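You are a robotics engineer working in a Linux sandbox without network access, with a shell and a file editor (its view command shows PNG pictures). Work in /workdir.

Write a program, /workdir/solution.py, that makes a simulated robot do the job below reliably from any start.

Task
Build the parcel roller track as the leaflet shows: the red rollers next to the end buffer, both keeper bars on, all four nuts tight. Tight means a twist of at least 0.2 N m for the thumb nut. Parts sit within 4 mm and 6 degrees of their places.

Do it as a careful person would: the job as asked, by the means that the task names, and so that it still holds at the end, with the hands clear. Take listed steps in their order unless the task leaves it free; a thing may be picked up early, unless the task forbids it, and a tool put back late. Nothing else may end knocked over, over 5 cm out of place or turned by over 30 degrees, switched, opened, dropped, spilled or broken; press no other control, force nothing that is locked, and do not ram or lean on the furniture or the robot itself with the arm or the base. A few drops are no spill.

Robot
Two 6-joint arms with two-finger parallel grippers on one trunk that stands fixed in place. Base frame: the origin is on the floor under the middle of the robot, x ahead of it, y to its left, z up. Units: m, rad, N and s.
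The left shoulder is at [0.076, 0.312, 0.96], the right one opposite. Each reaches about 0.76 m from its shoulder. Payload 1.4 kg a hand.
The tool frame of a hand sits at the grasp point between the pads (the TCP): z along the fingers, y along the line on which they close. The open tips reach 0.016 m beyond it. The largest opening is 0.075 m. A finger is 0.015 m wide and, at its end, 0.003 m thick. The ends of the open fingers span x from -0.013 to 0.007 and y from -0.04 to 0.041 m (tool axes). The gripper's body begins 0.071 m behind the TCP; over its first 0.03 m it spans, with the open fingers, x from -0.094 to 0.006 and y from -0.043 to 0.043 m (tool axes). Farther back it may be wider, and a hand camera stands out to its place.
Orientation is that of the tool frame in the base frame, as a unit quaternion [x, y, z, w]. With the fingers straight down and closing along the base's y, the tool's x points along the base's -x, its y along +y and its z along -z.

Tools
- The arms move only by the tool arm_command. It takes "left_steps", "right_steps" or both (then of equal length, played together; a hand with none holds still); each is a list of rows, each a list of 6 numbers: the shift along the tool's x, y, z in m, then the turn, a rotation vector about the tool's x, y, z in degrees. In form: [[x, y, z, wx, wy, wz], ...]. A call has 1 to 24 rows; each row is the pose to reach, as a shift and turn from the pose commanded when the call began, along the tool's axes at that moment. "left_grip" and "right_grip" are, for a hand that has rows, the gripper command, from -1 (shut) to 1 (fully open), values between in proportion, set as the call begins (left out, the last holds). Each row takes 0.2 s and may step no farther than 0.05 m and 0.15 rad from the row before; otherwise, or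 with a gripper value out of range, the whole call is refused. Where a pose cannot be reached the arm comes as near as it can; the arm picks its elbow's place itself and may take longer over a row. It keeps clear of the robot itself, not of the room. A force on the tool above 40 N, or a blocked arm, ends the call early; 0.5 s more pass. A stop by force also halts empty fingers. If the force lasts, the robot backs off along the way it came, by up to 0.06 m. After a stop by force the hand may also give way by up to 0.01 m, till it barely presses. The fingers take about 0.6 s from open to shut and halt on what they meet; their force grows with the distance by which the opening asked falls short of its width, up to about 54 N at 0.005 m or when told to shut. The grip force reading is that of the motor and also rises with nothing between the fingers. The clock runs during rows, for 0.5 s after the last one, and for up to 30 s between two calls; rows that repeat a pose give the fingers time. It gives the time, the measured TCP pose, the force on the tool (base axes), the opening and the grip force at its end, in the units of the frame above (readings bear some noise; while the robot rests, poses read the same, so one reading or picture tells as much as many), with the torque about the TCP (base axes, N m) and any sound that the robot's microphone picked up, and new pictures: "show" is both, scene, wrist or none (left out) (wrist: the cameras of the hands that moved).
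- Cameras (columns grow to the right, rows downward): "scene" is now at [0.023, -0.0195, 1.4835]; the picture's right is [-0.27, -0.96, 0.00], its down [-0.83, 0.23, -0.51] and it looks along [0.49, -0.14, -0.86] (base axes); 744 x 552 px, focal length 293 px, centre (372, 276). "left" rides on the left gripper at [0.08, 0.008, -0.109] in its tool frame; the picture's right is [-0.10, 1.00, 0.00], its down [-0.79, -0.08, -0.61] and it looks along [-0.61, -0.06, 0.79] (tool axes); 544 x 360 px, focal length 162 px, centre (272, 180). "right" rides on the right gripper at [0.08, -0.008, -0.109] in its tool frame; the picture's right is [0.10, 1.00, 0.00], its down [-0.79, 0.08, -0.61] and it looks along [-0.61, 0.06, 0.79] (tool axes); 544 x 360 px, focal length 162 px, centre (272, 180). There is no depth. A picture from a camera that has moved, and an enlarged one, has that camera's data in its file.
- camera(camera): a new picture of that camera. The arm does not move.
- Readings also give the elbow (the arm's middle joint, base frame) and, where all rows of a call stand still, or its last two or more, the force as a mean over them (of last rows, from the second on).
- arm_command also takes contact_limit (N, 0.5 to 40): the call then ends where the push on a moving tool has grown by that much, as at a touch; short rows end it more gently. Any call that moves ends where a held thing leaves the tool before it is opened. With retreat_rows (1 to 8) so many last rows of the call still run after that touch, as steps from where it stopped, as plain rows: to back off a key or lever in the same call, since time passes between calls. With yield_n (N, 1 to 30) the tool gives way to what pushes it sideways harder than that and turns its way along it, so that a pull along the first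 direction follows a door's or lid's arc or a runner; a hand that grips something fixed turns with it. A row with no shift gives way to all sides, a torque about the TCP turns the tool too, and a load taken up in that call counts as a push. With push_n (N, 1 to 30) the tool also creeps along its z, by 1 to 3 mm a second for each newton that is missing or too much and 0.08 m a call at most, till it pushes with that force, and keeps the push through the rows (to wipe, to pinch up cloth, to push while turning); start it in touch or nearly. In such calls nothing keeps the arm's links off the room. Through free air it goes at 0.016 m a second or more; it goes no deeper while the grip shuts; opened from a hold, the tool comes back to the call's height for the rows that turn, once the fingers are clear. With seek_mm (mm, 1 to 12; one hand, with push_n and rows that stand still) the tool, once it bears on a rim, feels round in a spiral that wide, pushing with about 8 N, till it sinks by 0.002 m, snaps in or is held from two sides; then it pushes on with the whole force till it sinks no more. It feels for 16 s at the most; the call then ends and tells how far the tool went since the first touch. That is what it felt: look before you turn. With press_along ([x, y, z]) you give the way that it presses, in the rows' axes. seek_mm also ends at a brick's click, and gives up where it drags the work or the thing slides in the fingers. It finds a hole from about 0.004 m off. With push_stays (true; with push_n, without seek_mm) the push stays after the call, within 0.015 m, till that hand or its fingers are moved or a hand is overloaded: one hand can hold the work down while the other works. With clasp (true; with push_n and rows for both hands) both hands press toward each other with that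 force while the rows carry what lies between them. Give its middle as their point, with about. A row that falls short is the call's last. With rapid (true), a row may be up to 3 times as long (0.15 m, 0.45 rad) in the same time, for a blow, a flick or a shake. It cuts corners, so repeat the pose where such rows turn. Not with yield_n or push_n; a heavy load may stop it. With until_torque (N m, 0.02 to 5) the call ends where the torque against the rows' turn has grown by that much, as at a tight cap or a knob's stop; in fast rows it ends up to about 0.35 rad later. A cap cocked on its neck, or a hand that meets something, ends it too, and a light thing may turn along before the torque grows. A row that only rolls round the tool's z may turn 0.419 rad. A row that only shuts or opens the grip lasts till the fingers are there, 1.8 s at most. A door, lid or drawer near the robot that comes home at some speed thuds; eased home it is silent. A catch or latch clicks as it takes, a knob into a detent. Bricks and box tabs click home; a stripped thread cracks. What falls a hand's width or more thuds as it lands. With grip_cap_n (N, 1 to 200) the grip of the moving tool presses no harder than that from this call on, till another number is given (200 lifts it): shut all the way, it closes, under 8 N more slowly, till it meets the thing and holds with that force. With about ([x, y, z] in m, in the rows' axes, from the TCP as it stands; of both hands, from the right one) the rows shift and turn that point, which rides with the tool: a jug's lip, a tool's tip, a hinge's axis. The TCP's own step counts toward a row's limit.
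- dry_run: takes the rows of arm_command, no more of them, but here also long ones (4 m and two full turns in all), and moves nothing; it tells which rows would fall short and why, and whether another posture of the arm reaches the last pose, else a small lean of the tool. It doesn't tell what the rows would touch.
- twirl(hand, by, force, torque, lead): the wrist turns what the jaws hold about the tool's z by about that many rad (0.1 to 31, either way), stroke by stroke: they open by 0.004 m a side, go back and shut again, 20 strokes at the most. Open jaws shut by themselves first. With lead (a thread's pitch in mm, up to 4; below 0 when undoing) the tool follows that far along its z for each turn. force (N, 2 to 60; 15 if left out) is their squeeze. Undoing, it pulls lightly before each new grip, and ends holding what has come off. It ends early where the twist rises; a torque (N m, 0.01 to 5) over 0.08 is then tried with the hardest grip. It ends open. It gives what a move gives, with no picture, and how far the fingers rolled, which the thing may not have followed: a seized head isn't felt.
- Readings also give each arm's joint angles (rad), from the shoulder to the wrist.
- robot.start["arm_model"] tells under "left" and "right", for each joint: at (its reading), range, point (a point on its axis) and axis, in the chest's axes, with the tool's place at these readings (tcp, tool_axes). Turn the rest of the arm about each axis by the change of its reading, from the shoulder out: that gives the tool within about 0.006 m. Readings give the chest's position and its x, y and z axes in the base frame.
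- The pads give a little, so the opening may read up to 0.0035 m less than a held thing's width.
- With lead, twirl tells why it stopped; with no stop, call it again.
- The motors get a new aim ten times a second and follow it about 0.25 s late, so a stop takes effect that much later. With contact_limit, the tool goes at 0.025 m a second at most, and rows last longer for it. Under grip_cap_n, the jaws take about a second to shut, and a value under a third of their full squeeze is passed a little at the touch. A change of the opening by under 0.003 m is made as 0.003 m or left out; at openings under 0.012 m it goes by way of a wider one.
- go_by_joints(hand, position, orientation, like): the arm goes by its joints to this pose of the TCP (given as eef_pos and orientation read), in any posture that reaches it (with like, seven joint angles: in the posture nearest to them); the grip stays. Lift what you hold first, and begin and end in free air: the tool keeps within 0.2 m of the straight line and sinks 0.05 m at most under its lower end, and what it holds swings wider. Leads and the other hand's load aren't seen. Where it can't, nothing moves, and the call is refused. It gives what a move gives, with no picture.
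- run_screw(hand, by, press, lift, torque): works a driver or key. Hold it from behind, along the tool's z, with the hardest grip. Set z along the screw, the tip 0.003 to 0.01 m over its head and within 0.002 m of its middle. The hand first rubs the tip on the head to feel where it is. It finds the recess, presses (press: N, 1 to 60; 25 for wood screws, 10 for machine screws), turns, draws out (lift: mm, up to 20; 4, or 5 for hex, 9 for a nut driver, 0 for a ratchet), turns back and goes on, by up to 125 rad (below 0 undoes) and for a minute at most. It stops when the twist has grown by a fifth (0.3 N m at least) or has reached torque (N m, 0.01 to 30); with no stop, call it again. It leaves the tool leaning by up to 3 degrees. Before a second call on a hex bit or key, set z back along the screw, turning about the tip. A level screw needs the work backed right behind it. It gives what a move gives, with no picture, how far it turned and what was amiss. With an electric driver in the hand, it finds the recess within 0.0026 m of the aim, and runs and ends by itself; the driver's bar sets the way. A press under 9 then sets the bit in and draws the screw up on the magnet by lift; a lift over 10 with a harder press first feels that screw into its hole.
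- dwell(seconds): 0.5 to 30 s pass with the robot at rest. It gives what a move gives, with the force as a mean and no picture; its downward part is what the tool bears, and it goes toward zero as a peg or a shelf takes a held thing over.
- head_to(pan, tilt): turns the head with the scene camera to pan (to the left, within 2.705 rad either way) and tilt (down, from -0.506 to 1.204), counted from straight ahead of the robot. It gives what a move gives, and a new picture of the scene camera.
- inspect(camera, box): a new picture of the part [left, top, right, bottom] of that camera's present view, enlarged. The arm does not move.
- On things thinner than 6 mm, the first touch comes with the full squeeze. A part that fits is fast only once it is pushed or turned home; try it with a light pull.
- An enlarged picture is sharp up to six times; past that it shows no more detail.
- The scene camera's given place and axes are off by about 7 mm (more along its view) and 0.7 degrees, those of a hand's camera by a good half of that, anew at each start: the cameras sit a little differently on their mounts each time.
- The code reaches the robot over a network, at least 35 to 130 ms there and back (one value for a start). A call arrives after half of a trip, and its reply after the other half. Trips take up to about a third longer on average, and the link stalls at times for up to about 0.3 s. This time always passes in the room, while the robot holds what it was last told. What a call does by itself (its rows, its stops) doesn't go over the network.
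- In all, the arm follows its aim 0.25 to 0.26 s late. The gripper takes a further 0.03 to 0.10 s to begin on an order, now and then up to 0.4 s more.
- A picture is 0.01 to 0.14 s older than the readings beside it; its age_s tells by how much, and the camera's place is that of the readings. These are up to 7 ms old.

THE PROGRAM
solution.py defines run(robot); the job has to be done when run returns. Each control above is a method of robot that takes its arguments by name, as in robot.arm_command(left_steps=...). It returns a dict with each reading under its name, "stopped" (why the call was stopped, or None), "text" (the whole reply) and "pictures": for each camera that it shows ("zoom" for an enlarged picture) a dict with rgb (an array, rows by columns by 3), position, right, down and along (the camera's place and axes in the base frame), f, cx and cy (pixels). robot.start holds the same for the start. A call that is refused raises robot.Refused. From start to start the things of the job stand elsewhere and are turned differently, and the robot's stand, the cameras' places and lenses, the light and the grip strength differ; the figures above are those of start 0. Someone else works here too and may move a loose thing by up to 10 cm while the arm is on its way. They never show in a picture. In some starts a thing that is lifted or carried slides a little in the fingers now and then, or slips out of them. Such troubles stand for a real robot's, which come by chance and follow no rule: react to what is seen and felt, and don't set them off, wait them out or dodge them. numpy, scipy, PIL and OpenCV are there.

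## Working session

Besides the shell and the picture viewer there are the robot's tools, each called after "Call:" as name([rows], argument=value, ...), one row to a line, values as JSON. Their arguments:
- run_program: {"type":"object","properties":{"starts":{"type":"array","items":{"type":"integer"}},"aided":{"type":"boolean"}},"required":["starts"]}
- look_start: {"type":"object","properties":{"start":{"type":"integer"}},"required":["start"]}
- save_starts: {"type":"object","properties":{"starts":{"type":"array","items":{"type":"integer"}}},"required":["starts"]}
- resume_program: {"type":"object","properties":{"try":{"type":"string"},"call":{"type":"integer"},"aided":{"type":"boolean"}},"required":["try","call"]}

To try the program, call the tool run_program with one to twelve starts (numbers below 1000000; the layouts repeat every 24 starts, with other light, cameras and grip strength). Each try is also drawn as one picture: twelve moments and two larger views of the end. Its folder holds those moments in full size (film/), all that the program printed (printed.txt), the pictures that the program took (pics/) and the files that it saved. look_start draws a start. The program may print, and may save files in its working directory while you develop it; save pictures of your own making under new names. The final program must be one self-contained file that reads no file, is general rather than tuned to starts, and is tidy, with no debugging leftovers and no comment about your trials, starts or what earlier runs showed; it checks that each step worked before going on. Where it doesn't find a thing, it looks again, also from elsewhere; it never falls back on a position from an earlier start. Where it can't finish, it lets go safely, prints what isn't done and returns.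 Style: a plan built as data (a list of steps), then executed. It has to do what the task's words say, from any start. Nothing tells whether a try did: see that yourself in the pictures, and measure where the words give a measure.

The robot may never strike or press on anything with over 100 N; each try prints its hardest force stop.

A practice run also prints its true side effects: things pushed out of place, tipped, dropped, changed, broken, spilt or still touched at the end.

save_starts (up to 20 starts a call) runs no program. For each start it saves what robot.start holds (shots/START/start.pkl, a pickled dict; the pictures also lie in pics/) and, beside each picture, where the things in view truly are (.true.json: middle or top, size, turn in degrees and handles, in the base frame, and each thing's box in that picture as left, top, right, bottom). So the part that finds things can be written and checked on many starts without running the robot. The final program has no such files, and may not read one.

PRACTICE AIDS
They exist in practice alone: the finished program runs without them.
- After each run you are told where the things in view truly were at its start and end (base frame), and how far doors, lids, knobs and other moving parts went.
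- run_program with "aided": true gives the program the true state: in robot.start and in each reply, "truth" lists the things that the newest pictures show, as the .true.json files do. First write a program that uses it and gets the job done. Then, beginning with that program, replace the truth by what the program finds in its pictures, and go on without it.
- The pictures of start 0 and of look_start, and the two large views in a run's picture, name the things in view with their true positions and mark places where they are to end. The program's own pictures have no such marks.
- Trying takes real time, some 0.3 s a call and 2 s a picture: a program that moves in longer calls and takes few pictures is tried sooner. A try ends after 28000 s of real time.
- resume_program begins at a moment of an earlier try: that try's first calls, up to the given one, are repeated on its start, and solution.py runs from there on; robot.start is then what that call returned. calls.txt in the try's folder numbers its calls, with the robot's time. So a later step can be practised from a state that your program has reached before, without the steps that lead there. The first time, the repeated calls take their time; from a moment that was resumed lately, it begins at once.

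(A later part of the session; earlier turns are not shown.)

```bash
cd /workdir/dev; cat p7_scene.py
```

```text
# ---------------------------------------------------------------- what lies where

def on_frame(x, y, z):
    return pose(np.array([x, y, z]) * MM)


ROLLER_SEATS = [on_frame(x, 0, AXLE_Z) for x in SLOTS]
BAR_SEATS = [on_frame(np.mean(STUDS), y, RAIL_TOP + 8) for y in (-RAIL_Y, RAIL_Y)]
NUT_SEATS = [on_frame(x, y, RAIL_TOP + 16 + 9) for y in (-RAIL_Y, RAIL_Y) for x in STUDS]
BUFFER_SEAT = on_frame(PIN_X, 0, TIE_TOP + 25)
RACK_SEATS = [on_frame(x, 0, RACK_AXLE_Z) for x in RACK_SLOTS]
ROLLERS = ("steel", "red")
KIT = {"frame": 1, "rack": 2, "steel": 6, "red": 2, "bar": 2, "nut": 4, "buffer": 1}
PLAY = {"bar": doubt((0.3, 0.3, 0.1), 0.03), "nut": doubt((0.3, 0.3, 3), (1, 1, 0)), "buffer": doubt((0.5, 0.5, 2), 1),
        **dict.fromkeys(ROLLERS, doubt((0.3, 1.5, 0.2), (0.1, 0, 0.2)))}
STRAYS = [np.r_[side * 0.012 * axis, 0, 0, 0] for axis in (EX, EZ, EY) for side in (1, -1)]     # of a hand
SLIDES = [np.array([x * MM, 0, z * MM, 0, angle * DEG, 0])                                      # between the pads
          for angle in (0, 8, -8) for x, z in ((0, 0), (0, -5), (0, 5), (5, 0), (-5, 0))][1:]
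COLOURS = {"frame": BLUE, "rack": WOOD, "steel": STEEL, "red": RED, "bar": YELLOW, "nut": BLACK, "buffer": BLACK}


def colour_match(picture, things, thing):
    """How well the picture's colours agree with the thing's, where it should be in sight (0 to 1)."""
    (shape, T), = picture.place([thing])
    outline = np.clip(picture.project(apply(T, shape.points)), 0, picture.size - 1)
    grid = np.stack(np.meshgrid(*np.linspace(outline.min(0), outline.max(0), 45).T), -1).reshape(-1, 2)
    rays = picture.rays(grid)
    depth, colour, _ = cast([(shape, T)], rays)
    hit = np.flatnonzero(np.isfinite(depth))
    hit = hit[depth[hit] < cast(picture.place([t for t in things if t is not thing]), rays[hit])[0]]
    if len(hit) < 10:
        return 0.0
    return likeness(picture.sample(grid[None, hit], 1)[0], picture.green)[np.arange(len(hit)), colour[hit]].mean()


class Scene:
    """The parts on the table, found in the scene camera's picture and followed up in the hands' pictures."""

    USUAL_HEIGHT = 0.74     # of a workbench: the first guess, which the fit corrects

    def __init__(self, body):
        self.body, self.parts = body, []
        self.table = Thing("table", pose(EZ * self.USUAL_HEIGHT))
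        self.eye, self.box, self.outline, self.levelled = None, None, None, False

    @property
    def things(self):
        return self.parts + [t for hand in self.body.hands for t in [hand] + hand.fingers]

    @property
    def frame(self):
        return next(iter(self.all("frame")), None)

    def all(self, *kinds):
        return [part for part in self.parts if part.kind in kinds]

    def add(self, parent, kind, local, seat=None):
        self.parts.append(Thing(kind, parent.T @ local, parent))
        self.parts[-1].seat = seat
        return self.parts[-1]

    def remove(self, part):
        self.parts = [other for other in self.parts if part not in other.line]

    def at(self, holder, seat):
        """The part that sits in a seat of the frame or a rack."""
        return next((part for part in self.parts
                     if part.parent is holder and length((part.local[:3, 3] - seat[:3, 3])[:2]) < 6 * MM), None)

    def on_level(self, picture, pixels, height):
        """Where the pixels' rays meet the level at that height over the table (x, y)."""
        T = picture.camera.T
        rays = picture.rays(pixels) @ T[:3, :3].T
        return T[:2, 3] + rays[:, :2] * ((self.table.p[2] + height - T[2, 3]) / np.minimum(rays[:, 2], -0.05))[:, None]

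    def table_mask(self, picture, like):
        lit = (like[..., TABLE] > 0.6) & (picture.rgb[..., 1] > 0.6 * picture.green[1])
        lit = cv2.morphologyEx(lit.astype(np.uint8), cv2.MORPH_OPEN, np.ones((5, 5), np.uint8))
        outlines = cv2.findContours(lit, cv2.RETR_EXTERNAL, cv2.CHAIN_APPROX_SIMPLE)[0]
        mask = np.zeros(lit.shape, np.uint8)
        if outlines:
            largest = max(map(cv2.contourArea, outlines))
            hull = cv2.convexHull(np.vstack([o for o in outlines if cv2.contourArea(o) > 0.05 * largest]))
            self.outline = self.on_level(picture, hull[:, 0] + 0.5, 0).astype(np.float32)
            cv2.fillConvexPoly(mask, hull, 1)
        return mask > 0

    def patches(self, picture, mask, height, join):
        """The patches of a mask that no known thing explains, as rectangles on a level: middle, size and yaw."""
        known = np.isfinite(cast(picture.place(self.things), picture.rays(np.c_[columns, rows] + 0.5))[0])
        mask = mask.astype(np.uint8)
        mask[rows[known], columns[known]] = 0
        mask = cv2.morphologyEx(mask, cv2.MORPH_OPEN, np.ones((3, 3), np.uint8))
        width = 2 * int(join * picture.f / 2) + 1
        count, labels = cv2.connectedComponents(cv2.dilate(mask, np.ones((width, width), np.uint8)))
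        points, labels = self.on_level(picture, np.c_[columns, rows] + 0.5, height), labels[rows, columns]
        for label in np.argsort(-np.bincount(labels, minlength=count)):
            if (labels == label).sum() > (0.012 * picture.f) ** 2:
                middle, (a, b), angle = cv2.minAreaRect(points[labels == label].astype(np.float32))
                yield np.array(middle), np.array([max(a, b), min(a, b)]), (angle + 90 * (a < b)) * DEG

    def guesses(self, picture, kind, mask):
        """Poses on the table that the unexplained patches of the kind's colour suggest."""
        shape = SHAPES[kind]
        size = shape.high - shape.low
        rest = {"frame": 0, "rack": 0, "nut": 9 * MM}.get(kind, -shape.low[2])
        own, join = np.sort(size[:2])[::-1], {"frame": 0.03, "rack": 0.035}.get(kind, 0.002)
        turns = {"frame": (0, np.pi), "rack": (0, np.pi / 2)}.get(kind, (np.pi / 2 * (size[1] > size[0]),))
        for middle, seen, yaw in self.patches(picture, mask, rest + (shape.high + shape.low)[2] / 2, join):
            if 0.55 * own[0] < seen[0] < 1.3 * own[0] + size[2]:
                spare = seen - own - np.clip(seen - own, 0, size[2])
                options = [(0, -s / 2, s / 2) if abs(s) > 0.015 else (0,) for s in spare]
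                yield [flat_pose([*middle, rest], yaw) @ flat_pose([x, y, 0], extra)
                       for x in options[0] for y in options[1] for extra in turns]

    def fill(self, picture, holder, seats, kinds, rises=(0,)):
        """Adds the parts that the picture shows in a holder's empty seats, or that much above them."""
        for seat in seats:
            if not self.at(holder, seat):
                options = [Thing(kind, holder.T @ shifted(seat, EZ * rise), holder) for kind in kinds for rise in rises]
                matches = [colour_match(picture, self.things, option) for option in options]
                if max(matches) > 0.55:
                    best = options[np.argmax(matches)]
                    self.add(holder, best.kind, best.local, seat)

    def tried(self, picture, kind, local, load):
        """Fits a part from a guess of its pose and its load. Gives its score, and the part with what it truly holds."""
        part = self.add(self.table, kind, local)
        group = [part] + [self.add(part, *item) for item in load]
        doubts = {part: flat_doubt(10, 0 if kind == "nut" else 8)}
        if kind == "frame" and not self.levelled:
            doubts[picture.camera] = doubt((0, 0, 15), 0)
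        level = picture.camera.local
        fit([picture], self.things, doubts, (0.025, 0.014, 0.008), group)
        if kind == "rack":
            self.fill(picture, part, RACK_SEATS, ROLLERS)
        elif kind == "frame":
            self.parts = [other for other in self.parts
                          if other.parent is not part or colour_match(picture, self.things, other) > 0.5]
            self.fill(picture, part, BAR_SEATS, ("bar",))
            self.fill(picture, part, ROLLER_SEATS, ROLLERS)
            if all(self.at(part, seat) for seat in BAR_SEATS):
                self.fill(picture, part, NUT_SEATS, ("nut",), (0, 0.006))
                self.fill(picture, part, [BUFFER_SEAT], ("buffer",))
        group = [other for other in self.parts if part in other.line]
        score = fit([picture], self.things, doubts, (0.006, 0.004), group) * colour_match(picture, self.things, part)
        self.remove(part)
        level, picture.camera.local = picture.camera.local, level
        return score, group, level

    def find_all(self, picture):
        """Finds anew all that is not in a hand. What the frame was known to hold is checked and kept."""
        frame = self.frame
        load = [(part.kind, part.local, part.seat) for part in self.parts if part.parent is frame]
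        self.parts = [part for part in self.parts if part.parent in self.body.hands]
        like = likeness(cv2.GaussianBlur(picture.rgb, (0, 0), 0.8), picture.green)
        inside = self.table_mask(picture, like)
        for kind in ("frame", "rack", "bar", "buffer", "nut", "red", "steel"):
            mask = (like[..., COLOURS[kind]] > 0.5) & inside
            while len(self.all(kind)) < KIT[kind]:
                guesses = list(self.guesses(picture, kind, mask))[:8]
                if kind == "frame" and frame:
                    guesses.append([frame.local])
                found = [max((self.tried(picture, kind, T, load * (kind == "frame")) for T in options),
                             key=lambda trial: trial[0]) for options in guesses]
                found = sorted((trial for trial in found if trial[0] > 0.3), key=lambda trial: -trial[0])
                if not found:
                    break
                for _, group, picture.camera.local in found[:KIT[kind] - len(self.all(kind))]:
                    self.parts += group
        doubts = {part: flat_doubt(3, 0 if part.kind == "nut" else 2) for part in self.parts if part.parent is self.table}
        if self.frame and not self.levelled:
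            doubts.update({self.table: doubt((0, 0, 3), 0), picture.camera: doubt(7, 0.5)})
            self.levelled = True
        if doubts:
            fit([picture], self.things, doubts, (0.008, 0.005, 0.004))

    def aim_head(self, pan):
        """Turns the head to the table, and picks the part of its view round the blue frame."""
        shot = self.body.call("head_to", pan=pan, tilt=0.98)["pictures"]["scene"]
        self.eye, self.levelled = Thing("camera", told_pose(shot)), False
        picture = self.body.developed("scene", shot, self.eye)
        like = likeness(cv2.GaussianBlur(picture.rgb, (0, 0), 0.8), picture.green)
        self.parts, self.box = [], None
        mask = (like[..., BLUE] > 0.5) & self.table_mask(picture, like)
        for middle, size, _ in self.patches(picture, mask, 0.03, 0.03):
            if size[0] > 0.3:
                corners = [[*middle + (x, y), self.table.p[2]] for x in (-0.26, 0.3) for y in (-0.56, 0.56)]
                pixels = picture.project(apply(inv(self.eye.T), corners))
                half = picture.size / 2 * min(1, (np.ptp(pixels, axis=0) / picture.size).max())
                centre = np.clip((pixels.min(0) + pixels.max(0)) / 2, half, picture.size - half)
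                self.box = np.r_[centre - half, centre + half]
                return

    def survey(self):
        if self.eye is None:
            self.aim_head(0.0)
        self.find_all(self.body.picture("scene", self.eye, self.box))

    def missing(self):
        return [kind for kind in KIT if kind != "rack" and len(self.all(kind)) < KIT[kind]]

    def close_up(self, hand, picture, point):
        """An enlarged picture of a hand's camera, round a point."""
        centre, half = picture.project(apply(inv(hand.camera.T), point)), picture.size / 9
        centre = np.clip(centre, half, picture.size - half)
        return self.body.picture(hand.side, hand.camera, np.r_[centre - half, centre + half])

    def calibrate(self, hand, picture):
        """Finds where the camera truly sits on the hand, from the outlines of the fingers."""
        things, before = [hand] + hand.fingers, hand.camera.local
        fit([picture], things, {hand.camera: doubt((3, 3, 6), 0)}, (0.1, 0.07, 0.04, 0.02), hand.fingers)
        pictures = [picture, self.close_up(hand, picture, hand.p)]
        share = fit(pictures, things, {hand.camera: doubt((3, 3, 6), 0.1)}, (0.02, 0.012, 0.006), hand.fingers)
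        hand.calibrated = share > 0.6
        if not hand.calibrated:
            hand.camera.local = before

    def search(self, pictures, doubts, wanted, movers, slack, steps, wide=False):
        """Fits from where things should be; if that does not convince, more widely and with the movers nudged."""
        before, best = {thing: thing.local for thing in doubts}, None
        for attempt, step in enumerate([np.zeros(6), np.zeros(6), *steps][wide:], wide):
            for thing in doubts:
                thing.local = nudged(before[thing], step * (thing in movers))
            share = fit(pictures, self.things, doubts, slack if attempt else slack[2:], wanted)
            agreed = best and all(length((thing.local - best[1][thing])[:3, 3]) < 2 * MM for thing in movers)
            if not best or share > best[0]:
                best = share, {thing: thing.local for thing in doubts}
            if share > (0.5 if agreed else 0.72):
                break
        for thing, local in best[1].items():
            thing.local = local

    def doubt_about(self, part):
        """How far a part may be from where it is thought to be, on what carries it."""
        spin = part.kind != "nut"
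        if part.parent is self.table:
            return flat_doubt(2, spin)
        if part.grips:
            across = np.square(next(iter(part.grips.values()))[:3, 1])
            return doubt(4 - 2 * across, (3 + 2 * across) * (1, part.kind not in ROLLERS, spin))
        return doubt((4, 2, 2), (1, 0.5, 0.5)) if part.seat is None else PLAY[part.kind]

    def look(self, hands, zoom_on=None):
        """Fits the hands, what they hold and the parts near them to new pictures of the hands' cameras."""
        pictures = [self.body.picture(hand.side, hand.camera) for hand in hands]
        for hand, picture in zip(hands, pictures):
            if not hand.calibrated and hand.opening > 0.02 and not any(hand in part.grips for part in self.parts):
                self.calibrate(hand, picture)
        held = [part for part in self.parts if part.grips]
        for part in held:
            part.follow()
        for part in self.parts:
            if part.seat is not None:
                part.local = nudged(part.seat, gap(part.seat, part.local) * (PLAY[part.kind] * (1, 1, 1, 0, 0, 0) > MM))
        near = [part for part in self.parts
                if any(part.shape.distance(apply(inv(part.T), [hand.p]))[0] < 0.22 for hand in hands)]
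        doubts = {hand: hand.unsure() for hand in hands} | {part: self.doubt_about(part) for part in near}
        small = [part for part in near if len(part.grips) == 1]
        self.search(pictures, {thing: d for thing, d in doubts.items() if thing not in small},
                    [part for part in near if part not in small], hands, (0.14, 0.09, 0.05, 0.025, 0.012), STRAYS,
                    any(doubts[hand][3:].max() > 1.5 * DEG for hand in hands))
        if zoom_on is not None:
            pictures += [self.close_up(hand, picture, zoom_on.p) for hand, picture in zip(hands, pictures)]
        for part in small:
            self.search(pictures, {part: doubts[part]}, [part], [part], (0.07, 0.04, 0.025, 0.012), SLIDES)
        fit(pictures, self.things, doubts, (0.012,) if zoom_on is None else (0.012, 0.006), near)
        for hand in hands:
            hand.learn()
        for part in held:
            part.hold(part.grips)
```

```bash
cd /workdir/dev; cat p8_moves.py pa_run.py
```

```text
# ---------------------------------------------------------------- moves among the parts

class Trouble(Exception):
    """A step did not go as planned."""


def unstopped(reason):
    if reason:
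        raise Trouble(f"a move was {reason}")


def way_out(T):
    """The steepest way up in which the pads slide along what is between them."""
    return unit(EZ - T[:3, 1] * T[2, 1])


class Worker:
    """Reaching, taking and letting go, each checked by the readings or a picture."""

    CARRY = 0.115       # height of the TCP over the table on the way

    def __init__(self, robot):
        self.body = Body(robot)
        self.scene = Scene(self.body)
        self.hands = self.body.hands

    def held(self, hand):
        return next((part for part in self.scene.parts if part.parent is hand), None)

    def lifted(self, T, height=CARRY):
        return shifted(T, EZ * max(0.0, self.scene.table.p[2] + height - T[2, 3]))

    def clearance(self, T, opening, but=()):
        """How far a hand at T stays from the table and the parts."""
        skin = apply(T, hand_skin(opening))
        room = skin[:, 2].min() - self.scene.table.p[2]
        for part in self.scene.parts:
            if part not in but and part.parent not in self.hands:
                points = apply(inv(part.T), skin)
                points = points[np.all((points > part.shape.low - 0.01) & (points < part.shape.high + 0.01), 1)]
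                room = min(room, part.shape.distance(points).min(initial=1))
        return room

    def ease(self, hand, T, opening, but=()):
        """How easy it is to work at T: 0 with room all round, less as reach or clearance get tight, or None."""
        reach = min(hand.room(T), hand.room(self.lifted(T)) + 0.004)
        clear = self.clearance(T, opening, but) if reach > 0.006 else 0
        if clear < 0.5 * MM:
            return None
        return 4 * min(0, reach / 0.03 - 1) + 4 * min(0, clear / (4 * MM) - 1)

    def move(self, ways, **options):
        """Takes the hands through lists of true poses."""
        unstopped(self.body.move({hand: [hand.reading_for(T) for T in way] for hand, way in ways.items()}, **options))

    def travel(self, goals, **options):
        """Up, across and down to the goals. Hands that have none get out of the way first."""
        self.park([hand for hand in self.hands if hand not in goals])
        self.move({hand: [self.lifted(hand.T), self.lifted(T), T] for hand, T in goals.items()}, **options)
        for hand in goals:
            if not hand.aim_known or length(gap(hand.aim, hand.read)[:3]) > 0.012:
                hand.aim, hand.aim_known = hand.read, True

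    def park(self, hands):
        homes = {hand: pose((0.25, 0.47 * hand.outward, self.scene.table.p[2] + 0.25),
                            tool_turn(0.5 * hand.outward, 0.2)) for hand in hands}
        homes = {hand: T for hand, T in homes.items() if length(hand.p - T[:3, 3]) > 0.04}
        if homes:
            self.move({hand: [self.lifted(hand.T), self.lifted(shifted(hand.T, -0.04 * EX), 0.15), T]
                       for hand, T in homes.items()}, speed=0.22)

    def step_to(self, goals, speed=0.05, **options):
        """Moves the aims by what the hands lack to their goals."""
        ways = {hand: [nudged(hand.aim, gap(hand.read, hand.reading_for(T)))] for hand, T in goals.items()}
        unstopped(self.body.move(ways, speed=speed, **options))

    def settle(self, goals, within, tries=4):
        """Corrects until the hands are at their goals, within the given shifts and turns in the base's axes."""
        for _ in range(tries):
            off = {hand: T for hand, T in goals.items() if np.any(np.abs(gap(hand.T, T)) > within)}
            if not off:
                return True
            self.step_to(off)
        return False

    def grip(self, hands, opening):
        self.body.play({hand: [hand.aim] for hand in hands}, opening=opening)

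    def see(self, hands, *parts, zoom_on=None):
        """Looks with the hands' cameras, and makes sure that the parts are where they were thought to be."""
        self.scene.look(hands, zoom_on)
        for part in parts:
            witnesses = [part] + [bar for bar in self.scene.all("bar") if bar.parent is part and bar.sought > 50]
            if not any(witness.sought >= 12 and witness.share >= 0.5 for witness in witnesses):
                raise Trouble(f"the {part.kind} is not where it was ({part.seen} of {part.sought} edge points)")

    def take(self, part, grasps, opening, width, hover, askew=0.0):
        """Takes a part; grasps gives each hand's pose in the part's axes. Askew, it may stay that much wider."""
        hands = list(grasps)

        def goals(back=0.0):
            return {hand: shifted(part.T @ G, back * way_out(part.T @ G)) for hand, G in grasps.items()}

        if not all(hand.calibrated for hand in hands):
            self.travel({hand: self.lifted(T) for hand, T in goals(hover).items()}, opening=opening)
            self.see(hands, part)
            self.move({hand: [T] for hand, T in goals(hover).items()})
        else:
            self.travel(goals(hover), opening=opening)
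        self.see(hands, part)
        self.settle(goals(hover), doubt((2, 2, 6), 1.5), 2)
        self.step_to(goals())
        self.settle(goals(), doubt((2.5, 2.5, 2), 1.5), 2)
        if any(length(hand.p - T[:3, 3]) > 6 * MM for hand, T in goals().items()):
            raise Trouble(f"the fingers do not get down round the {part.kind}")
        self.grip(hands, 0)
        if any(not width - 5 * MM < hand.opening < width + askew + 3 * MM for hand in hands):
            raise Trouble(f"the fingers did not shut on the {part.kind}")
        part.origin, part.seat = (part.parent, part.local), None
        part.put(part.T, hands[0])
        part.hold(hands)
        for hand, G in part.grips.items():
            G[:3, 3] += G[:3, 1] * (G[:3, 1] @ (grasps[hand] - G)[:3, 3])
        part.follow()

    def goals(self, part, holder, seat, height):
        """The hands' poses that have the part which they grip at a height over its seat."""
        return {hand: shifted(holder.T @ seat @ G, EZ * height) for hand, G in part.grips.items()}

    def bring_over(self, part, holder, seat, height):
        hands = list(part.grips)
        self.move({hand: [shifted(hand.T, 0.03 * EZ)] for hand in hands}, speed=0.08)
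        self.travel(self.goals(part, holder, seat, height))
        self.see(hands, part, holder)

    def misses(self, part, seat):
        """How far the hands are from holding the part in its seat on the frame: sideways and upward."""
        misses = np.array([hand.p - T[:3, 3] for hand, T in self.goals(part, self.scene.frame, seat, 0.0).items()])
        return np.linalg.norm(misses[:, :2], axis=1).max(), misses[:, 2].max()

    def onto_pins(self, part, seat, depth):
        """Lowers a part until its holes have caught the studs or pins, whose tips it meets that high over its seat.

        A single camera is least sure along its line of sight, so later tries aim a little nearer and farther.
        """
        frame, hands = self.scene.frame, list(part.grips)

        def lower(height):
            self.step_to(self.goals(part, frame, aim, depth + height))
            return self.misses(part, aim)

        self.bring_over(part, frame, seat, depth + 0.016)
        sight = unit(hands[0].camera.T[:3, 2] * (1, 1, 0)) @ frame.T[:3, :3] * (len(hands) == 1)
        for attempt, aside in enumerate((0, 0, 0, 2, -2, 0, 3.5, -3.5, 0, 0)):
            aim = shifted(seat, sight * aside * MM)
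            lower(0.008)
            self.see(hands, part, frame, zoom_on=part if len(hands) == 1 else None)
            if lower(0.003)[0] < (1.5 + attempt / 4) * MM:
                sunk = depth - lower(-0.008)[1]
                if sunk > 0.0035 or sunk > 0.001 and depth - lower(-0.008)[1] > 0.0035:
                    part.origin = None
                    return
            self.move({hand: [T] for hand, T in self.goals(part, frame, aim, depth + 0.02).items()}, speed=0.05)
        raise Trouble(f"the {part.kind} does not go onto its pins")

    def slide_down(self, part, seat):
        """Works a part down its pins, level and with a small shake, since it can catch on the way."""
        frame, hands, rows = self.scene.frame, list(part.grips), np.arange(1, 25)
        shake = np.c_[4 * np.sin(rows * 2 * np.pi / 5), 3 * np.sin(rows * 2 * np.pi / 12.5), 0 * rows] * MM
        shake *= np.minimum(1, (24 - rows) / 5)[:, None]
        height = self.misses(part, seat)[1]
        for _ in range(8):
            goals = self.goals(part, frame, seat, max(-0.003, height - 0.014))
            steps = {hand: gap(hand.read, hand.reading_for(T)) for hand, T in goals.items()}
            unstopped(self.body.play({hand: [shifted(nudged(hand.aim, step * min(1, k / 14)), v)
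                                             for k, v in zip(rows, shake)] for hand, step in steps.items()}))
            before, height = height, self.misses(part, seat)[1]
            if height < 0.003:
                return
            if before - height < 0.003:
                self.move({hand: [T] for hand, T in self.goals(part, frame, seat, height + 0.006).items()}, speed=0.05)
                self.see(hands, part, frame)
                height = self.misses(part, seat)[1]
        raise Trouble(f"the {part.kind} sticks on its pins")

    def set_down(self, part, holder, place):
        """Lays a part on the table, on the rollers or into a roller's slot."""
        self.bring_over(part, holder, place, 0.028)
        self.settle(self.goals(part, holder, place, 0.028), doubt((2, 2, 8), 1), 2)
        self.step_to(self.goals(part, holder, place, 0.012))
        self.settle(self.goals(part, holder, place, 0.012), doubt((1.5, 1, 3), 0.6), 3)
        self.step_to(self.goals(part, holder, place, -0.003))
        self.let_go(part, holder, place)

    def let_go(self, part, holder, place=None, back=0.04):
        """Opens the fingers and draws them back. The part is then at the place, or else where they held it."""
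        hands = list(part.grips)
        part.follow()
        part.put(part.T if place is None else holder.T @ place, holder)
        part.hold([])
        self.grip(hands, hands[0].last_open)
        self.withdraw(hands, back)

    def withdraw(self, hands, back):
        self.move({hand: [shifted(hand.T, back * way_out(hand.T))] for hand in hands}, speed=0.08)

    def free_hands(self):
        """Puts back what the hands still hold, and opens and lifts them."""
        for part in [part for part in self.scene.parts if part.grips]:
            if all(hand.opening > 0.008 for hand in part.grips):
                try:
                    if part.origin:
                        self.set_down(part, *part.origin)
                    else:
                        self.let_go(part, self.scene.frame)
                except Trouble as trouble:
                    print(f"  while putting the {part.kind} back: {trouble}")
            if part.grips:
                self.scene.remove(part)
        for hand in self.hands:
            if hand.p[2] < self.scene.table.p[2] + self.CARRY - 0.01 or hand.opening < 0.008:
                self.grip([hand], hand.last_open)
                self.withdraw([hand], 0.04)


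# ---------------------------------------------------------------- the plan

PLAN = [
    ("find the parts", Job.find_parts),
    ("steel roller into slot 6", Job.roller, "steel", 5),
    ("red rollers to the buffer's end", Job.gather_reds),
    *[(f"steel roller into slot {slot + 1}", Job.roller, "steel", slot) for slot in (3, 4, 2, 1, 0)],
    *[(f"red roller into slot {slot + 1}", Job.roller, "red", slot) for slot in (6, 7)],
    ("clear the table before the frame", Job.clear_front),
    ("near keeper bar", Job.bar, "near"),
    ("draw the frame within reach", Job.pull_frame),
    ("far keeper bar", Job.bar, "far"),
    *[(f"thumb nut {index + 1} on and tight", Job.nut, index) for index in range(4)],
    ("end buffer", Job.buffer),
    ("check the track", Job.check),
]
TRIES = 5


def carry_out(job, name, step, *arguments):
    """Tries a step, after trouble again with free hands and a new survey. Tells whether it is done."""
    for attempt in range(TRIES):
        try:
            if attempt:
                job.free_hands()
                job.find_parts()
            step(job, *arguments)
            return True
        except (Trouble, job.body.robot.Refused) as trouble:
            print(f"{name}: {trouble}")
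    return False


def work(job):
    for number, entry in enumerate(PLAN):
        if not carry_out(job, *entry):
            job.free_hands()
            job.park(job.hands)
            print("Not done:", "; ".join(name for name, *_ in PLAN[number:]))
            return
    print("The track is built.")


def run(robot):
    work(Job(robot))
```

```bash
cd /workdir/dev; cat p9_job.py
```

```text
# ---------------------------------------------------------------- the steps of the job

ROLLER_WIDTH, ROLLER_OPENING = 0.0282, 0.039
BAR_WIDTH, BAR_OPENING = 0.016, 0.027
NUT_WIDTH, NUT_OPENING = 0.0266, 0.04
BUFFER_WIDTH, BUFFER_OPENING = 0.022, 0.04
PITCH = 0.001
TWIST = 0.42        # N m beyond the arm's own friction: twice what the leaflet asks
BAR_LEANS = (0, 10, 20, 25, 30, 35)
BUFFER_SEATS = [BUFFER_SEAT @ flat_pose((0, 0, 0), yaw) for yaw in (0, np.pi)]


def bar_grasp(hand, T, lean):
    """The grasp by the hole on the hand's side of a bar that lies at T, with the camera beyond the bar's end."""
    end = hand.outward * np.sign(T[1, 0])
    return pose(np.array([end * (BAR_HOLE + lean / 8), 0, 12]) * MM, tool_turn(np.pi * (end > 0), lean * DEG))


def nut_grasp(p, yaw, lean):
    """The hand's pose round an upright nut whose middle is at p."""
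    return flat_pose(p, yaw) @ pose(np.array([-lean / 6, 0, 13.5]) * MM, tool_turn(0, lean * DEG))


def buffer_grasp(side, tip, lean, along):
    """A grasp across the buffer's thickness with the fingers tipped towards its +x, and the opening that it needs."""
    tilt, gap_mm = turn(-EY * tip * DEG), 9
    cos, _, sin = across = tilt @ EX
    R = tilt @ tool_turn(side * np.pi / 2, lean * DEG)
    lowest = -20 + (gap_mm + 3) * sin + 6 * abs(np.sin(lean * DEG))
    near_tip = np.array([-11, along, max(lowest, 25 - (30 + 22 * sin) / cos)])
    width = ((11, 0, 25) - near_tip) @ across
    return pose((near_tip + across * width / 2 - 16 * R[:, 2]) * MM, R), (width + 2 * gap_mm) * MM


def one_of(parts, name):
    if not parts:
        raise Trouble(f"no loose {name} is in sight")
    return parts[0]


def standing_out(part, seat):
    """How far the part's highest corner is above where it is with the part in its seat."""
    corners = np.array(list(product(*zip(part.shape.low, part.shape.high))))
    return apply(part.local, corners)[:, 2].max() - apply(seat, corners)[:, 2].max()


class Job(Worker):
    """The steps. Each starts from what the scene shows, so it can be tried again, and does nothing if it is done."""

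    def __init__(self, robot):
        super().__init__(robot)
        self.tight = set()

    def find_parts(self):
        self.park(self.hands)
        self.scene.survey()
        if not self.scene.frame:
            raise Trouble("the frame is not in sight")

    def check(self):
        self.find_parts()
        scene = self.scene
        kinds = ["steel"] * 6 + ["red"] * 2 + ["bar"] * 2 + ["nut"] * 4 + ["buffer"]
        parts = [scene.at(scene.frame, seat) for seat in ROLLER_SEATS + BAR_SEATS + NUT_SEATS + [BUFFER_SEAT]]
        wrong = [kind for kind, part in zip(kinds, parts) if not part or part.kind != kind]
        if wrong:
            raise Trouble(f"not seen in place: {', '.join(wrong)}")

    def roller_move(self, hand, roller, holder, seat, start=None):
        """The easiest way for a hand to move a roller into a seat: (ease, grasp, seat as turned for it), or None."""
        start = roller.T if start is None else start
        toward = np.sign(start[:3, 1] @ (hand.chain.base - start[:3, 3]))
        target = holder.T @ seat
        target = target @ flat_pose((0, 0, 0), np.pi * (np.sign(target[:3, 1] @ (hand.chain.base - target[:3, 3])) != toward))
        best = None
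        for offset in (0, 15, 30):
            for lean in (20, 10, 0, 30, 37):
                base = -abs(lean - 15) / 25 - offset / 20
                if best and base <= best[0]:
                    continue
                G = pose(np.array([0, toward * offset, 6]) * MM, tool_turn(-toward * np.pi / 2, lean * DEG))
                ends = [self.easiest_spin(hand, T, G, roller) for T in (start, target)]
                if all(ends) and (not best or base + ends[0][0] + ends[1][0] > best[0]):
                    best = base + ends[0][0] + ends[1][0], ends[0][1] @ G, inv(holder.T) @ target @ ends[1][1] @ inv(ends[0][1])
        return best

    def easiest_spin(self, hand, T, G, roller):
        """A roller may be held from any side: the easiest turn of the grasp G about its axis."""
        best = None
        for angle in (0, 10, -10, 20, -20, 30, -30):
            if not best or -abs(angle) / 15 > best[0]:
                spin = pose(R=turn(EY * angle * DEG))
                ease = self.ease(hand, T @ spin @ G, ROLLER_OPENING, [roller])
                if ease is not None and (not best or ease - abs(angle) / 15 > best[0]):
                    best = ease - abs(angle) / 15, spin
        return best

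    def carry_roller(self, hand, roller, holder, seat, move):
        _, grasp, turned_seat = move
        self.take(roller, {hand: grasp}, ROLLER_OPENING, ROLLER_WIDTH, 0.035)
        self.set_down(roller, holder, turned_seat)
        roller.local = roller.seat = seat
        self.see([hand], roller)

    def deliver(self, rollers, holder, seat):
        """Brings one of the rollers into a seat, by way of a free slot of the frame if one hand cannot do it."""
        scene = self.scene
        for group in rollers:
            options = [(move, hand, roller) for roller in group for hand in self.hands
                       if (move := self.roller_move(hand, roller, holder, seat))]
            if options:
                move, hand, roller = max(options, key=lambda option: option[0][0])
                return self.carry_roller(hand, roller, holder, seat, move)
        options = []
        for roller in [roller for group in rollers for roller in group]:
            for stop in (stop for stop in ROLLER_SEATS if stop is not seat and not scene.at(scene.frame, stop)):
                for first, second in (self.hands, self.hands[::-1]):
                    there = self.roller_move(first, roller, scene.frame, stop)
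                    onward = there and self.roller_move(second, roller, holder, seat, scene.frame.T @ stop)
                    if onward:
                        options.append((there[0] + onward[0], first, roller, stop, there))
        if not options:
            raise Trouble("no hand reaches both a roller and its slot")
        ease, hand, roller, stop, move = max(options, key=lambda option: option[0])
        self.carry_roller(hand, roller, scene.frame, stop, move)
        self.deliver([[roller]], holder, seat)

    def spare(self, kind):
        """The rollers of a kind that are not yet in a slot of their own: those at the buffer's end, and the others."""
        frame = self.scene.frame
        placed = [self.scene.at(frame, seat) for seat in (ROLLER_SEATS[6:] if kind == "red" else ROLLER_SEATS[:6])]
        loose = [roller for roller in self.scene.all(kind) if roller not in placed]
        return [[roller for roller in loose if ((inv(frame.T) @ roller.T)[0, 3] > 0.1) == end] for end in (True, False)]

    def roller(self, kind, slot):
        frame, seat = self.scene.frame, ROLLER_SEATS[slot]
        if not self.scene.at(frame, seat):
            self.deliver(self.spare(kind), frame, seat)

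    def gather_reds(self):
        """Moves the red rollers to the rack at the buffer's end, while there are slots free to hand them over in."""
        scene = self.scene
        rack = max(scene.all("rack"), key=lambda rack: (inv(scene.frame.T) @ rack.T)[0, 3])
        for roller in self.spare("red")[1]:
            self.deliver([[roller]], rack, next(seat for seat in RACK_SEATS if not scene.at(rack, seat)))

    def bar_seats(self):
        """The seats of the bars: on the near rail and on the far one."""
        return sorted(BAR_SEATS, key=lambda seat: (self.scene.frame.T @ seat)[0, 3])

    def loose_bars(self):
        """The bars that are not on their studs: the one next to the frame first, one on the rollers last."""
        frame = self.scene.frame
        loose = [bar for bar in self.scene.all("bar") if all(bar is not self.scene.at(frame, seat) for seat in BAR_SEATS)]
        return sorted(loose, key=lambda bar: (bar.parent is frame, length(bar.p - frame.p)))

    def bar_grasps(self, bar, place):
        """Each hand's easiest grasp by one of the bar's holes that also serves with the bar at that place."""
        grasps = {}
        for hand in self.hands:
            options = []
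            for lean in BAR_LEANS:
                G = bar_grasp(hand, bar.T, lean)
                eases = [self.ease(hand, T @ G, BAR_OPENING, [bar]) for T in (bar.T, place)]
                if None not in eases:
                    options.append((sum(eases) - abs(lean - 20) / 30, G))
            if not options:
                raise Trouble(f"the {hand.side} hand does not reach a keeper bar or its place")
            ease, grasps[hand] = max(options, key=lambda option: option[0])
        return grasps

    def take_bar(self, bar, seat):
        """Takes a bar in both hands. Gives the seat, turned end for end if the bar lies the other way round."""
        frame = self.scene.frame
        seat = seat @ flat_pose((0, 0, 0), np.pi * (bar.T[:3, 0] @ frame.T[:3, 0] < 0))
        self.take(bar, self.bar_grasps(bar, frame.T @ seat), BAR_OPENING, BAR_WIDTH, 0.03)
        return seat

    def pull_needed(self):
        """How far the frame has to come towards the robot for the hands to work at its far rail."""
        place = self.scene.frame.T @ self.bar_seats()[1] @ pose(EZ * 0.035)
        for pull in np.arange(0, 0.2, 0.005):
            T = shifted(place, -pull * EX)
            if all(max(hand.room(T @ bar_grasp(hand, T, lean)) for lean in BAR_LEANS) > 0.02 for hand in self.hands):
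                return pull
        raise Trouble("the frame's far rail cannot be brought within reach")

    def clear_front(self):
        """Lays the second bar on the rollers if it lies where the frame has to be pulled."""
        scene, frame, pull = self.scene, self.scene.frame, self.pull_needed()
        near, far = self.bar_seats()
        for bar in self.loose_bars()[not scene.at(frame, near):]:
            ends = apply(inv(frame.T) @ bar.T, np.outer((-1, 1), EX) * BAR_HOLE * MM)
            room = (ends[:, 1] * np.sign(near[1, 3])).min() - abs(near[1, 3])
            if pull and 0 < room < pull + 0.04:
                seat = self.take_bar(bar, on_frame(np.mean(STUDS), 25 * np.sign(near[1, 3]), AXLE_Z + 14.1 + 8))
                self.set_down(bar, frame, seat)
                self.see(self.hands, bar)

    def bar(self, which):
        frame, seat = self.scene.frame, self.bar_seats()[which == "far"]
        bar = self.scene.at(frame, seat)
        if bar and bar.seat is not None:
            return
        if bar:
            seat = self.take_bar(bar, seat)
            bar.origin = None
        else:
            bar = one_of(self.loose_bars(), "keeper bar")
            seat = self.take_bar(bar, seat)
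            self.onto_pins(bar, seat, (STUD_TOP - RAIL_TOP) * MM)
        self.slide_down(bar, seat)
        self.let_go(bar, frame, seat)
        self.see(self.hands, bar)
        if standing_out(bar, seat) > 2.5 * MM:
            raise Trouble("a keeper bar is not down on its rail")
        bar.seat = seat

    def pull_frame(self):
        """Draws the frame nearer by the bar on its near studs, until the far studs are within reach."""
        frame, pull = self.scene.frame, self.pull_needed()
        if pull > 0.005 and not self.scene.at(frame, self.bar_seats()[1]):
            bar = self.scene.at(frame, self.bar_seats()[0])
            seat = self.take_bar(bar, self.bar_seats()[0])
            goals, bar.origin = self.goals(bar, frame, seat, 0.0), None
            for _ in range(25):
                left = {hand: (hand.p - T[:3, 3])[0] + pull + 0.003 for hand, T in goals.items()}
                if max(left.values()) < 0.004:
                    break
                ahead = max(0.0, np.mean(list(left.values())) - 0.015)
                self.step_to({hand: shifted(T, (ahead - pull - 0.003) * EX) for hand, T in goals.items()}, speed=0.04)
            self.body.move({hand: [hand.read] for hand in self.hands}, speed=0.05)
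            bar.follow()
            moved = bar.T @ inv(seat)
            frame.put(flat_pose([*moved[:2, 3], frame.p[2]], yaw_of(moved)))
            self.let_go(bar, frame, seat)
            bar.seat = seat
            self.see(self.hands, frame, bar)

    def stroke_range(self, hand, place, lean):
        """The longest run of yaws in which a hand can work at a nut's place: its lowest and its highest."""
        yaws = np.arange(-150, 151, 5) * DEG
        ok = [min(hand.room(nut_grasp(place + EZ * rise, yaw, lean)) for rise in (0, 0.03)) > 0.014 for yaw in yaws]
        runs = np.flatnonzero(np.diff(np.r_[0, ok, 0])).reshape(-1, 2)
        return yaws[max(runs, key=np.ptp) - (0, 1)] if len(runs) else np.zeros(2)

    def nut_work(self, seat):
        """The hand for a nut's seat, its lean, and the yaws at which its strokes begin and end."""
        place = (self.scene.frame.T @ seat)[:3, 3]
        hand = min(self.hands, key=lambda hand: length(hand.chain.base - place))
        ranges = {lean: self.stroke_range(hand, place, lean) for lean in (10, 20, 30, 35)}
        lean = max(ranges, key=lambda lean: min(np.ptp(ranges[lean]), 190 * DEG) - lean * DEG / 2)
        half = min(np.ptp(ranges[lean]), 180 * DEG) / 2
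        if half < 15 * DEG:
            raise Trouble("a stud is out of reach")
        return hand, lean, ranges[lean].mean() + half, ranges[lean].mean() - half

    def take_nut(self, hand, lean):
        options = []
        for nut in self.scene.all("nut"):
            for yaw in np.arange(-120, 121, 15) * DEG if nut.parent is self.scene.table else ():
                T = nut_grasp(nut.p, yaw, lean)
                ease = self.ease(hand, T, NUT_OPENING, [nut])
                if ease is not None:
                    options.append((ease - abs(yaw) / 2 - 5 * length(nut.p - hand.chain.base), nut, T))
        if not options:
            raise Trouble(f"the {hand.side} hand reaches no nut")
        ease, nut, T = max(options, key=lambda option: option[0])
        self.take(nut, {hand: inv(nut.T) @ T}, NUT_OPENING, NUT_WIDTH, 0.03)
        return nut

    def nut(self, index):
        frame, seat = self.scene.frame, NUT_SEATS[index]
        nut = self.scene.at(frame, seat)
        if nut and index in self.tight:
            return
        self.tight.discard(index)
        hand, lean, begin, end = self.nut_work(seat)
        if nut:
            self.travel({hand: nut_grasp(nut.p + 0.03 * EZ, begin, lean)}, opening=NUT_OPENING)
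        else:
            nut = self.take_nut(hand, lean)
            spin = begin - yaw_of(frame.T @ seat @ nut.grips[hand] @ pose(R=DOWN))
            self.onto_pins(nut, seat @ flat_pose((0, 0, 0), spin), (STUD_TOP - RAIL_TOP - 16) * MM)
            self.let_go(nut, frame, back=0.002)
            nut.local, nut.seat = shifted(seat, EZ * (nut.local - seat)[2, 3]), seat
        self.screw_down(hand, nut, seat, lean, begin, end)
        self.tight.add(index)
        self.withdraw([hand], 0.035)

    def screw_down(self, hand, nut, seat, lean, begin, end):
        """Turns a nut stroke by stroke until it sits on the bar and stands a firm twist."""
        def arc(first, last, rise=0.0):
            yaws = np.linspace(first, last, int(abs(last - first) / 0.27) + 2)[1:]
            return [hand.reading_for(nut_grasp(nut.p + rise * EZ, yaw, lean)) for yaw in yaws]

        def yaw():
            return yaw_of(hand.T @ pose(R=DOWN))

        def height():
            return (nut.local - seat)[2, 3]

        free, turned, snug = [0.1], 0.0, False
        for stroke in range(80):
            if stroke < 2 or stroke % 4 == 0 or snug:
                self.see([hand], nut, zoom_on=nut if snug else None)
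            self.settle({hand: nut_grasp(nut.p, begin, lean)}, doubt((2.5, 2.5, 1.5), 2), 3)
            start = hand.aim
            self.grip([hand], 0)
            if abs(hand.opening - NUT_WIDTH) > 0.004:
                raise Trouble("the fingers did not shut on the nut")
            tight = snug and self.twist(hand, nut, np.median(free) + TWIST)
            snug = not tight and bool(self.body.move({hand: arc(yaw(), end, -0.001)}, until_torque=0.2))
            free += [] if snug else [hand.torque[2]]
            self.grip([hand], NUT_OPENING)
            if tight:
                return
            turned += begin - yaw()
            sunk = np.clip(PITCH * (begin - yaw()) / (2 * np.pi), 0, max(height(), 0))
            nut.local = shifted(nut.local, -sunk * EZ)
            if turned > 2 * np.pi * 10:
                break
            if stroke < 1:
                self.see([hand], nut)
            self.body.move({hand: arc(yaw(), begin, 0.002)[:-1] + [shifted(start, -sunk * EZ)]})
        raise Trouble("a nut does not get tight")

    def twist(self, hand, nut, torque):
        """Turns a nut on in small steps. Tells whether the twist reached that torque."""
        for _ in range(7):
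            centre = apply(hand.aim @ inv(hand.T), nut.p)
            self.body.play({hand: [pose(centre, turn(-EZ * 5 * DEG)) @ pose(-centre) @ hand.aim]})
            if hand.torque[2] > torque:
                return True
        return False

    def buffer_hold(self, T, buffer, tips):
        """The easiest way to take the buffer standing at T: (ease, hand, grasp, opening, tip), or None."""
        best = None
        for tip, lean, along, side, hand in product(tips, (0, 20, -20, 35), (0, -15, 15), (-1, 1), self.hands):
            base = -tip / 8 - abs(lean) / 25 - abs(along) / 25
            if best and base <= best[0]:
                continue
            G, opening = buffer_grasp(side, tip, lean, along)
            ease = self.ease(hand, T @ G, opening, [buffer])
            if ease is None or self.ease(hand, shifted(T @ G, 0.05 * way_out(T @ G)), opening) is None:
                continue
            upright = pose(R=turn(EY * tip * DEG)) @ G
            ends = [self.ease(hand, self.scene.frame.T @ seat @ upright, BUFFER_OPENING, [buffer]) for seat in BUFFER_SEATS]
            ease += max((end for end in ends if end is not None), default=-np.inf)
            if base + ease > (best[0] if best else -np.inf):
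                best = base + ease, hand, G, opening, tip
        return best

    def take_buffer(self, buffer):
        """Takes the buffer, with the fingers tipped as far as the reach needs. The pads then turn it towards their plane."""
        away = buffer.p - min((hand.chain.base for hand in self.hands), key=lambda base: length(base - buffer.p))
        buffer.put(buffer.T @ flat_pose((0, 0, 0), np.pi * (buffer.T[:3, 0] @ away < 0)))
        hold = self.buffer_hold(buffer.T, buffer, range(0, 60, 4))
        if not hold:
            raise Trouble("no hand reaches the end buffer")
        _, hand, G, opening, tip = hold
        self.take(buffer, {hand: G}, opening, BUFFER_WIDTH, 0.05, askew=opening - BUFFER_OPENING)
        rest = np.clip((hand.opening + 0.001 - BUFFER_WIDTH) / 0.02, 0, tip * DEG)
        edge, across = np.array([11, 0, 25]) * MM, turn(-EY * tip * DEG) @ EX
        onto_pad = across * (hand.opening / 2 - across @ (edge - buffer.grips[hand][:3, 3]))
        buffer.put(buffer.T @ pose(edge + onto_pad, turn(EY * (rest - tip * DEG))) @ pose(-edge))
        buffer.hold([hand])
        hand.last_open = BUFFER_OPENING
        self.withdraw([hand], 0.05)
        self.see([hand], buffer, zoom_on=buffer)
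        return hand

    def buffer(self):
        frame = self.scene.frame
        if not self.scene.at(frame, BUFFER_SEAT):
            buffer = one_of(self.scene.all("buffer"), "end buffer")
            hand = self.take_buffer(buffer)
            seat = max(BUFFER_SEATS, key=lambda seat: hand.room(frame.T @ seat @ buffer.grips[hand]))
            self.onto_pins(buffer, seat, (PIN_TOP - TIE_TOP) * MM)
            self.slide_down(buffer, seat)
            self.let_go(buffer, frame, seat, 0.045)
            self.see([hand], buffer, zoom_on=buffer)
```

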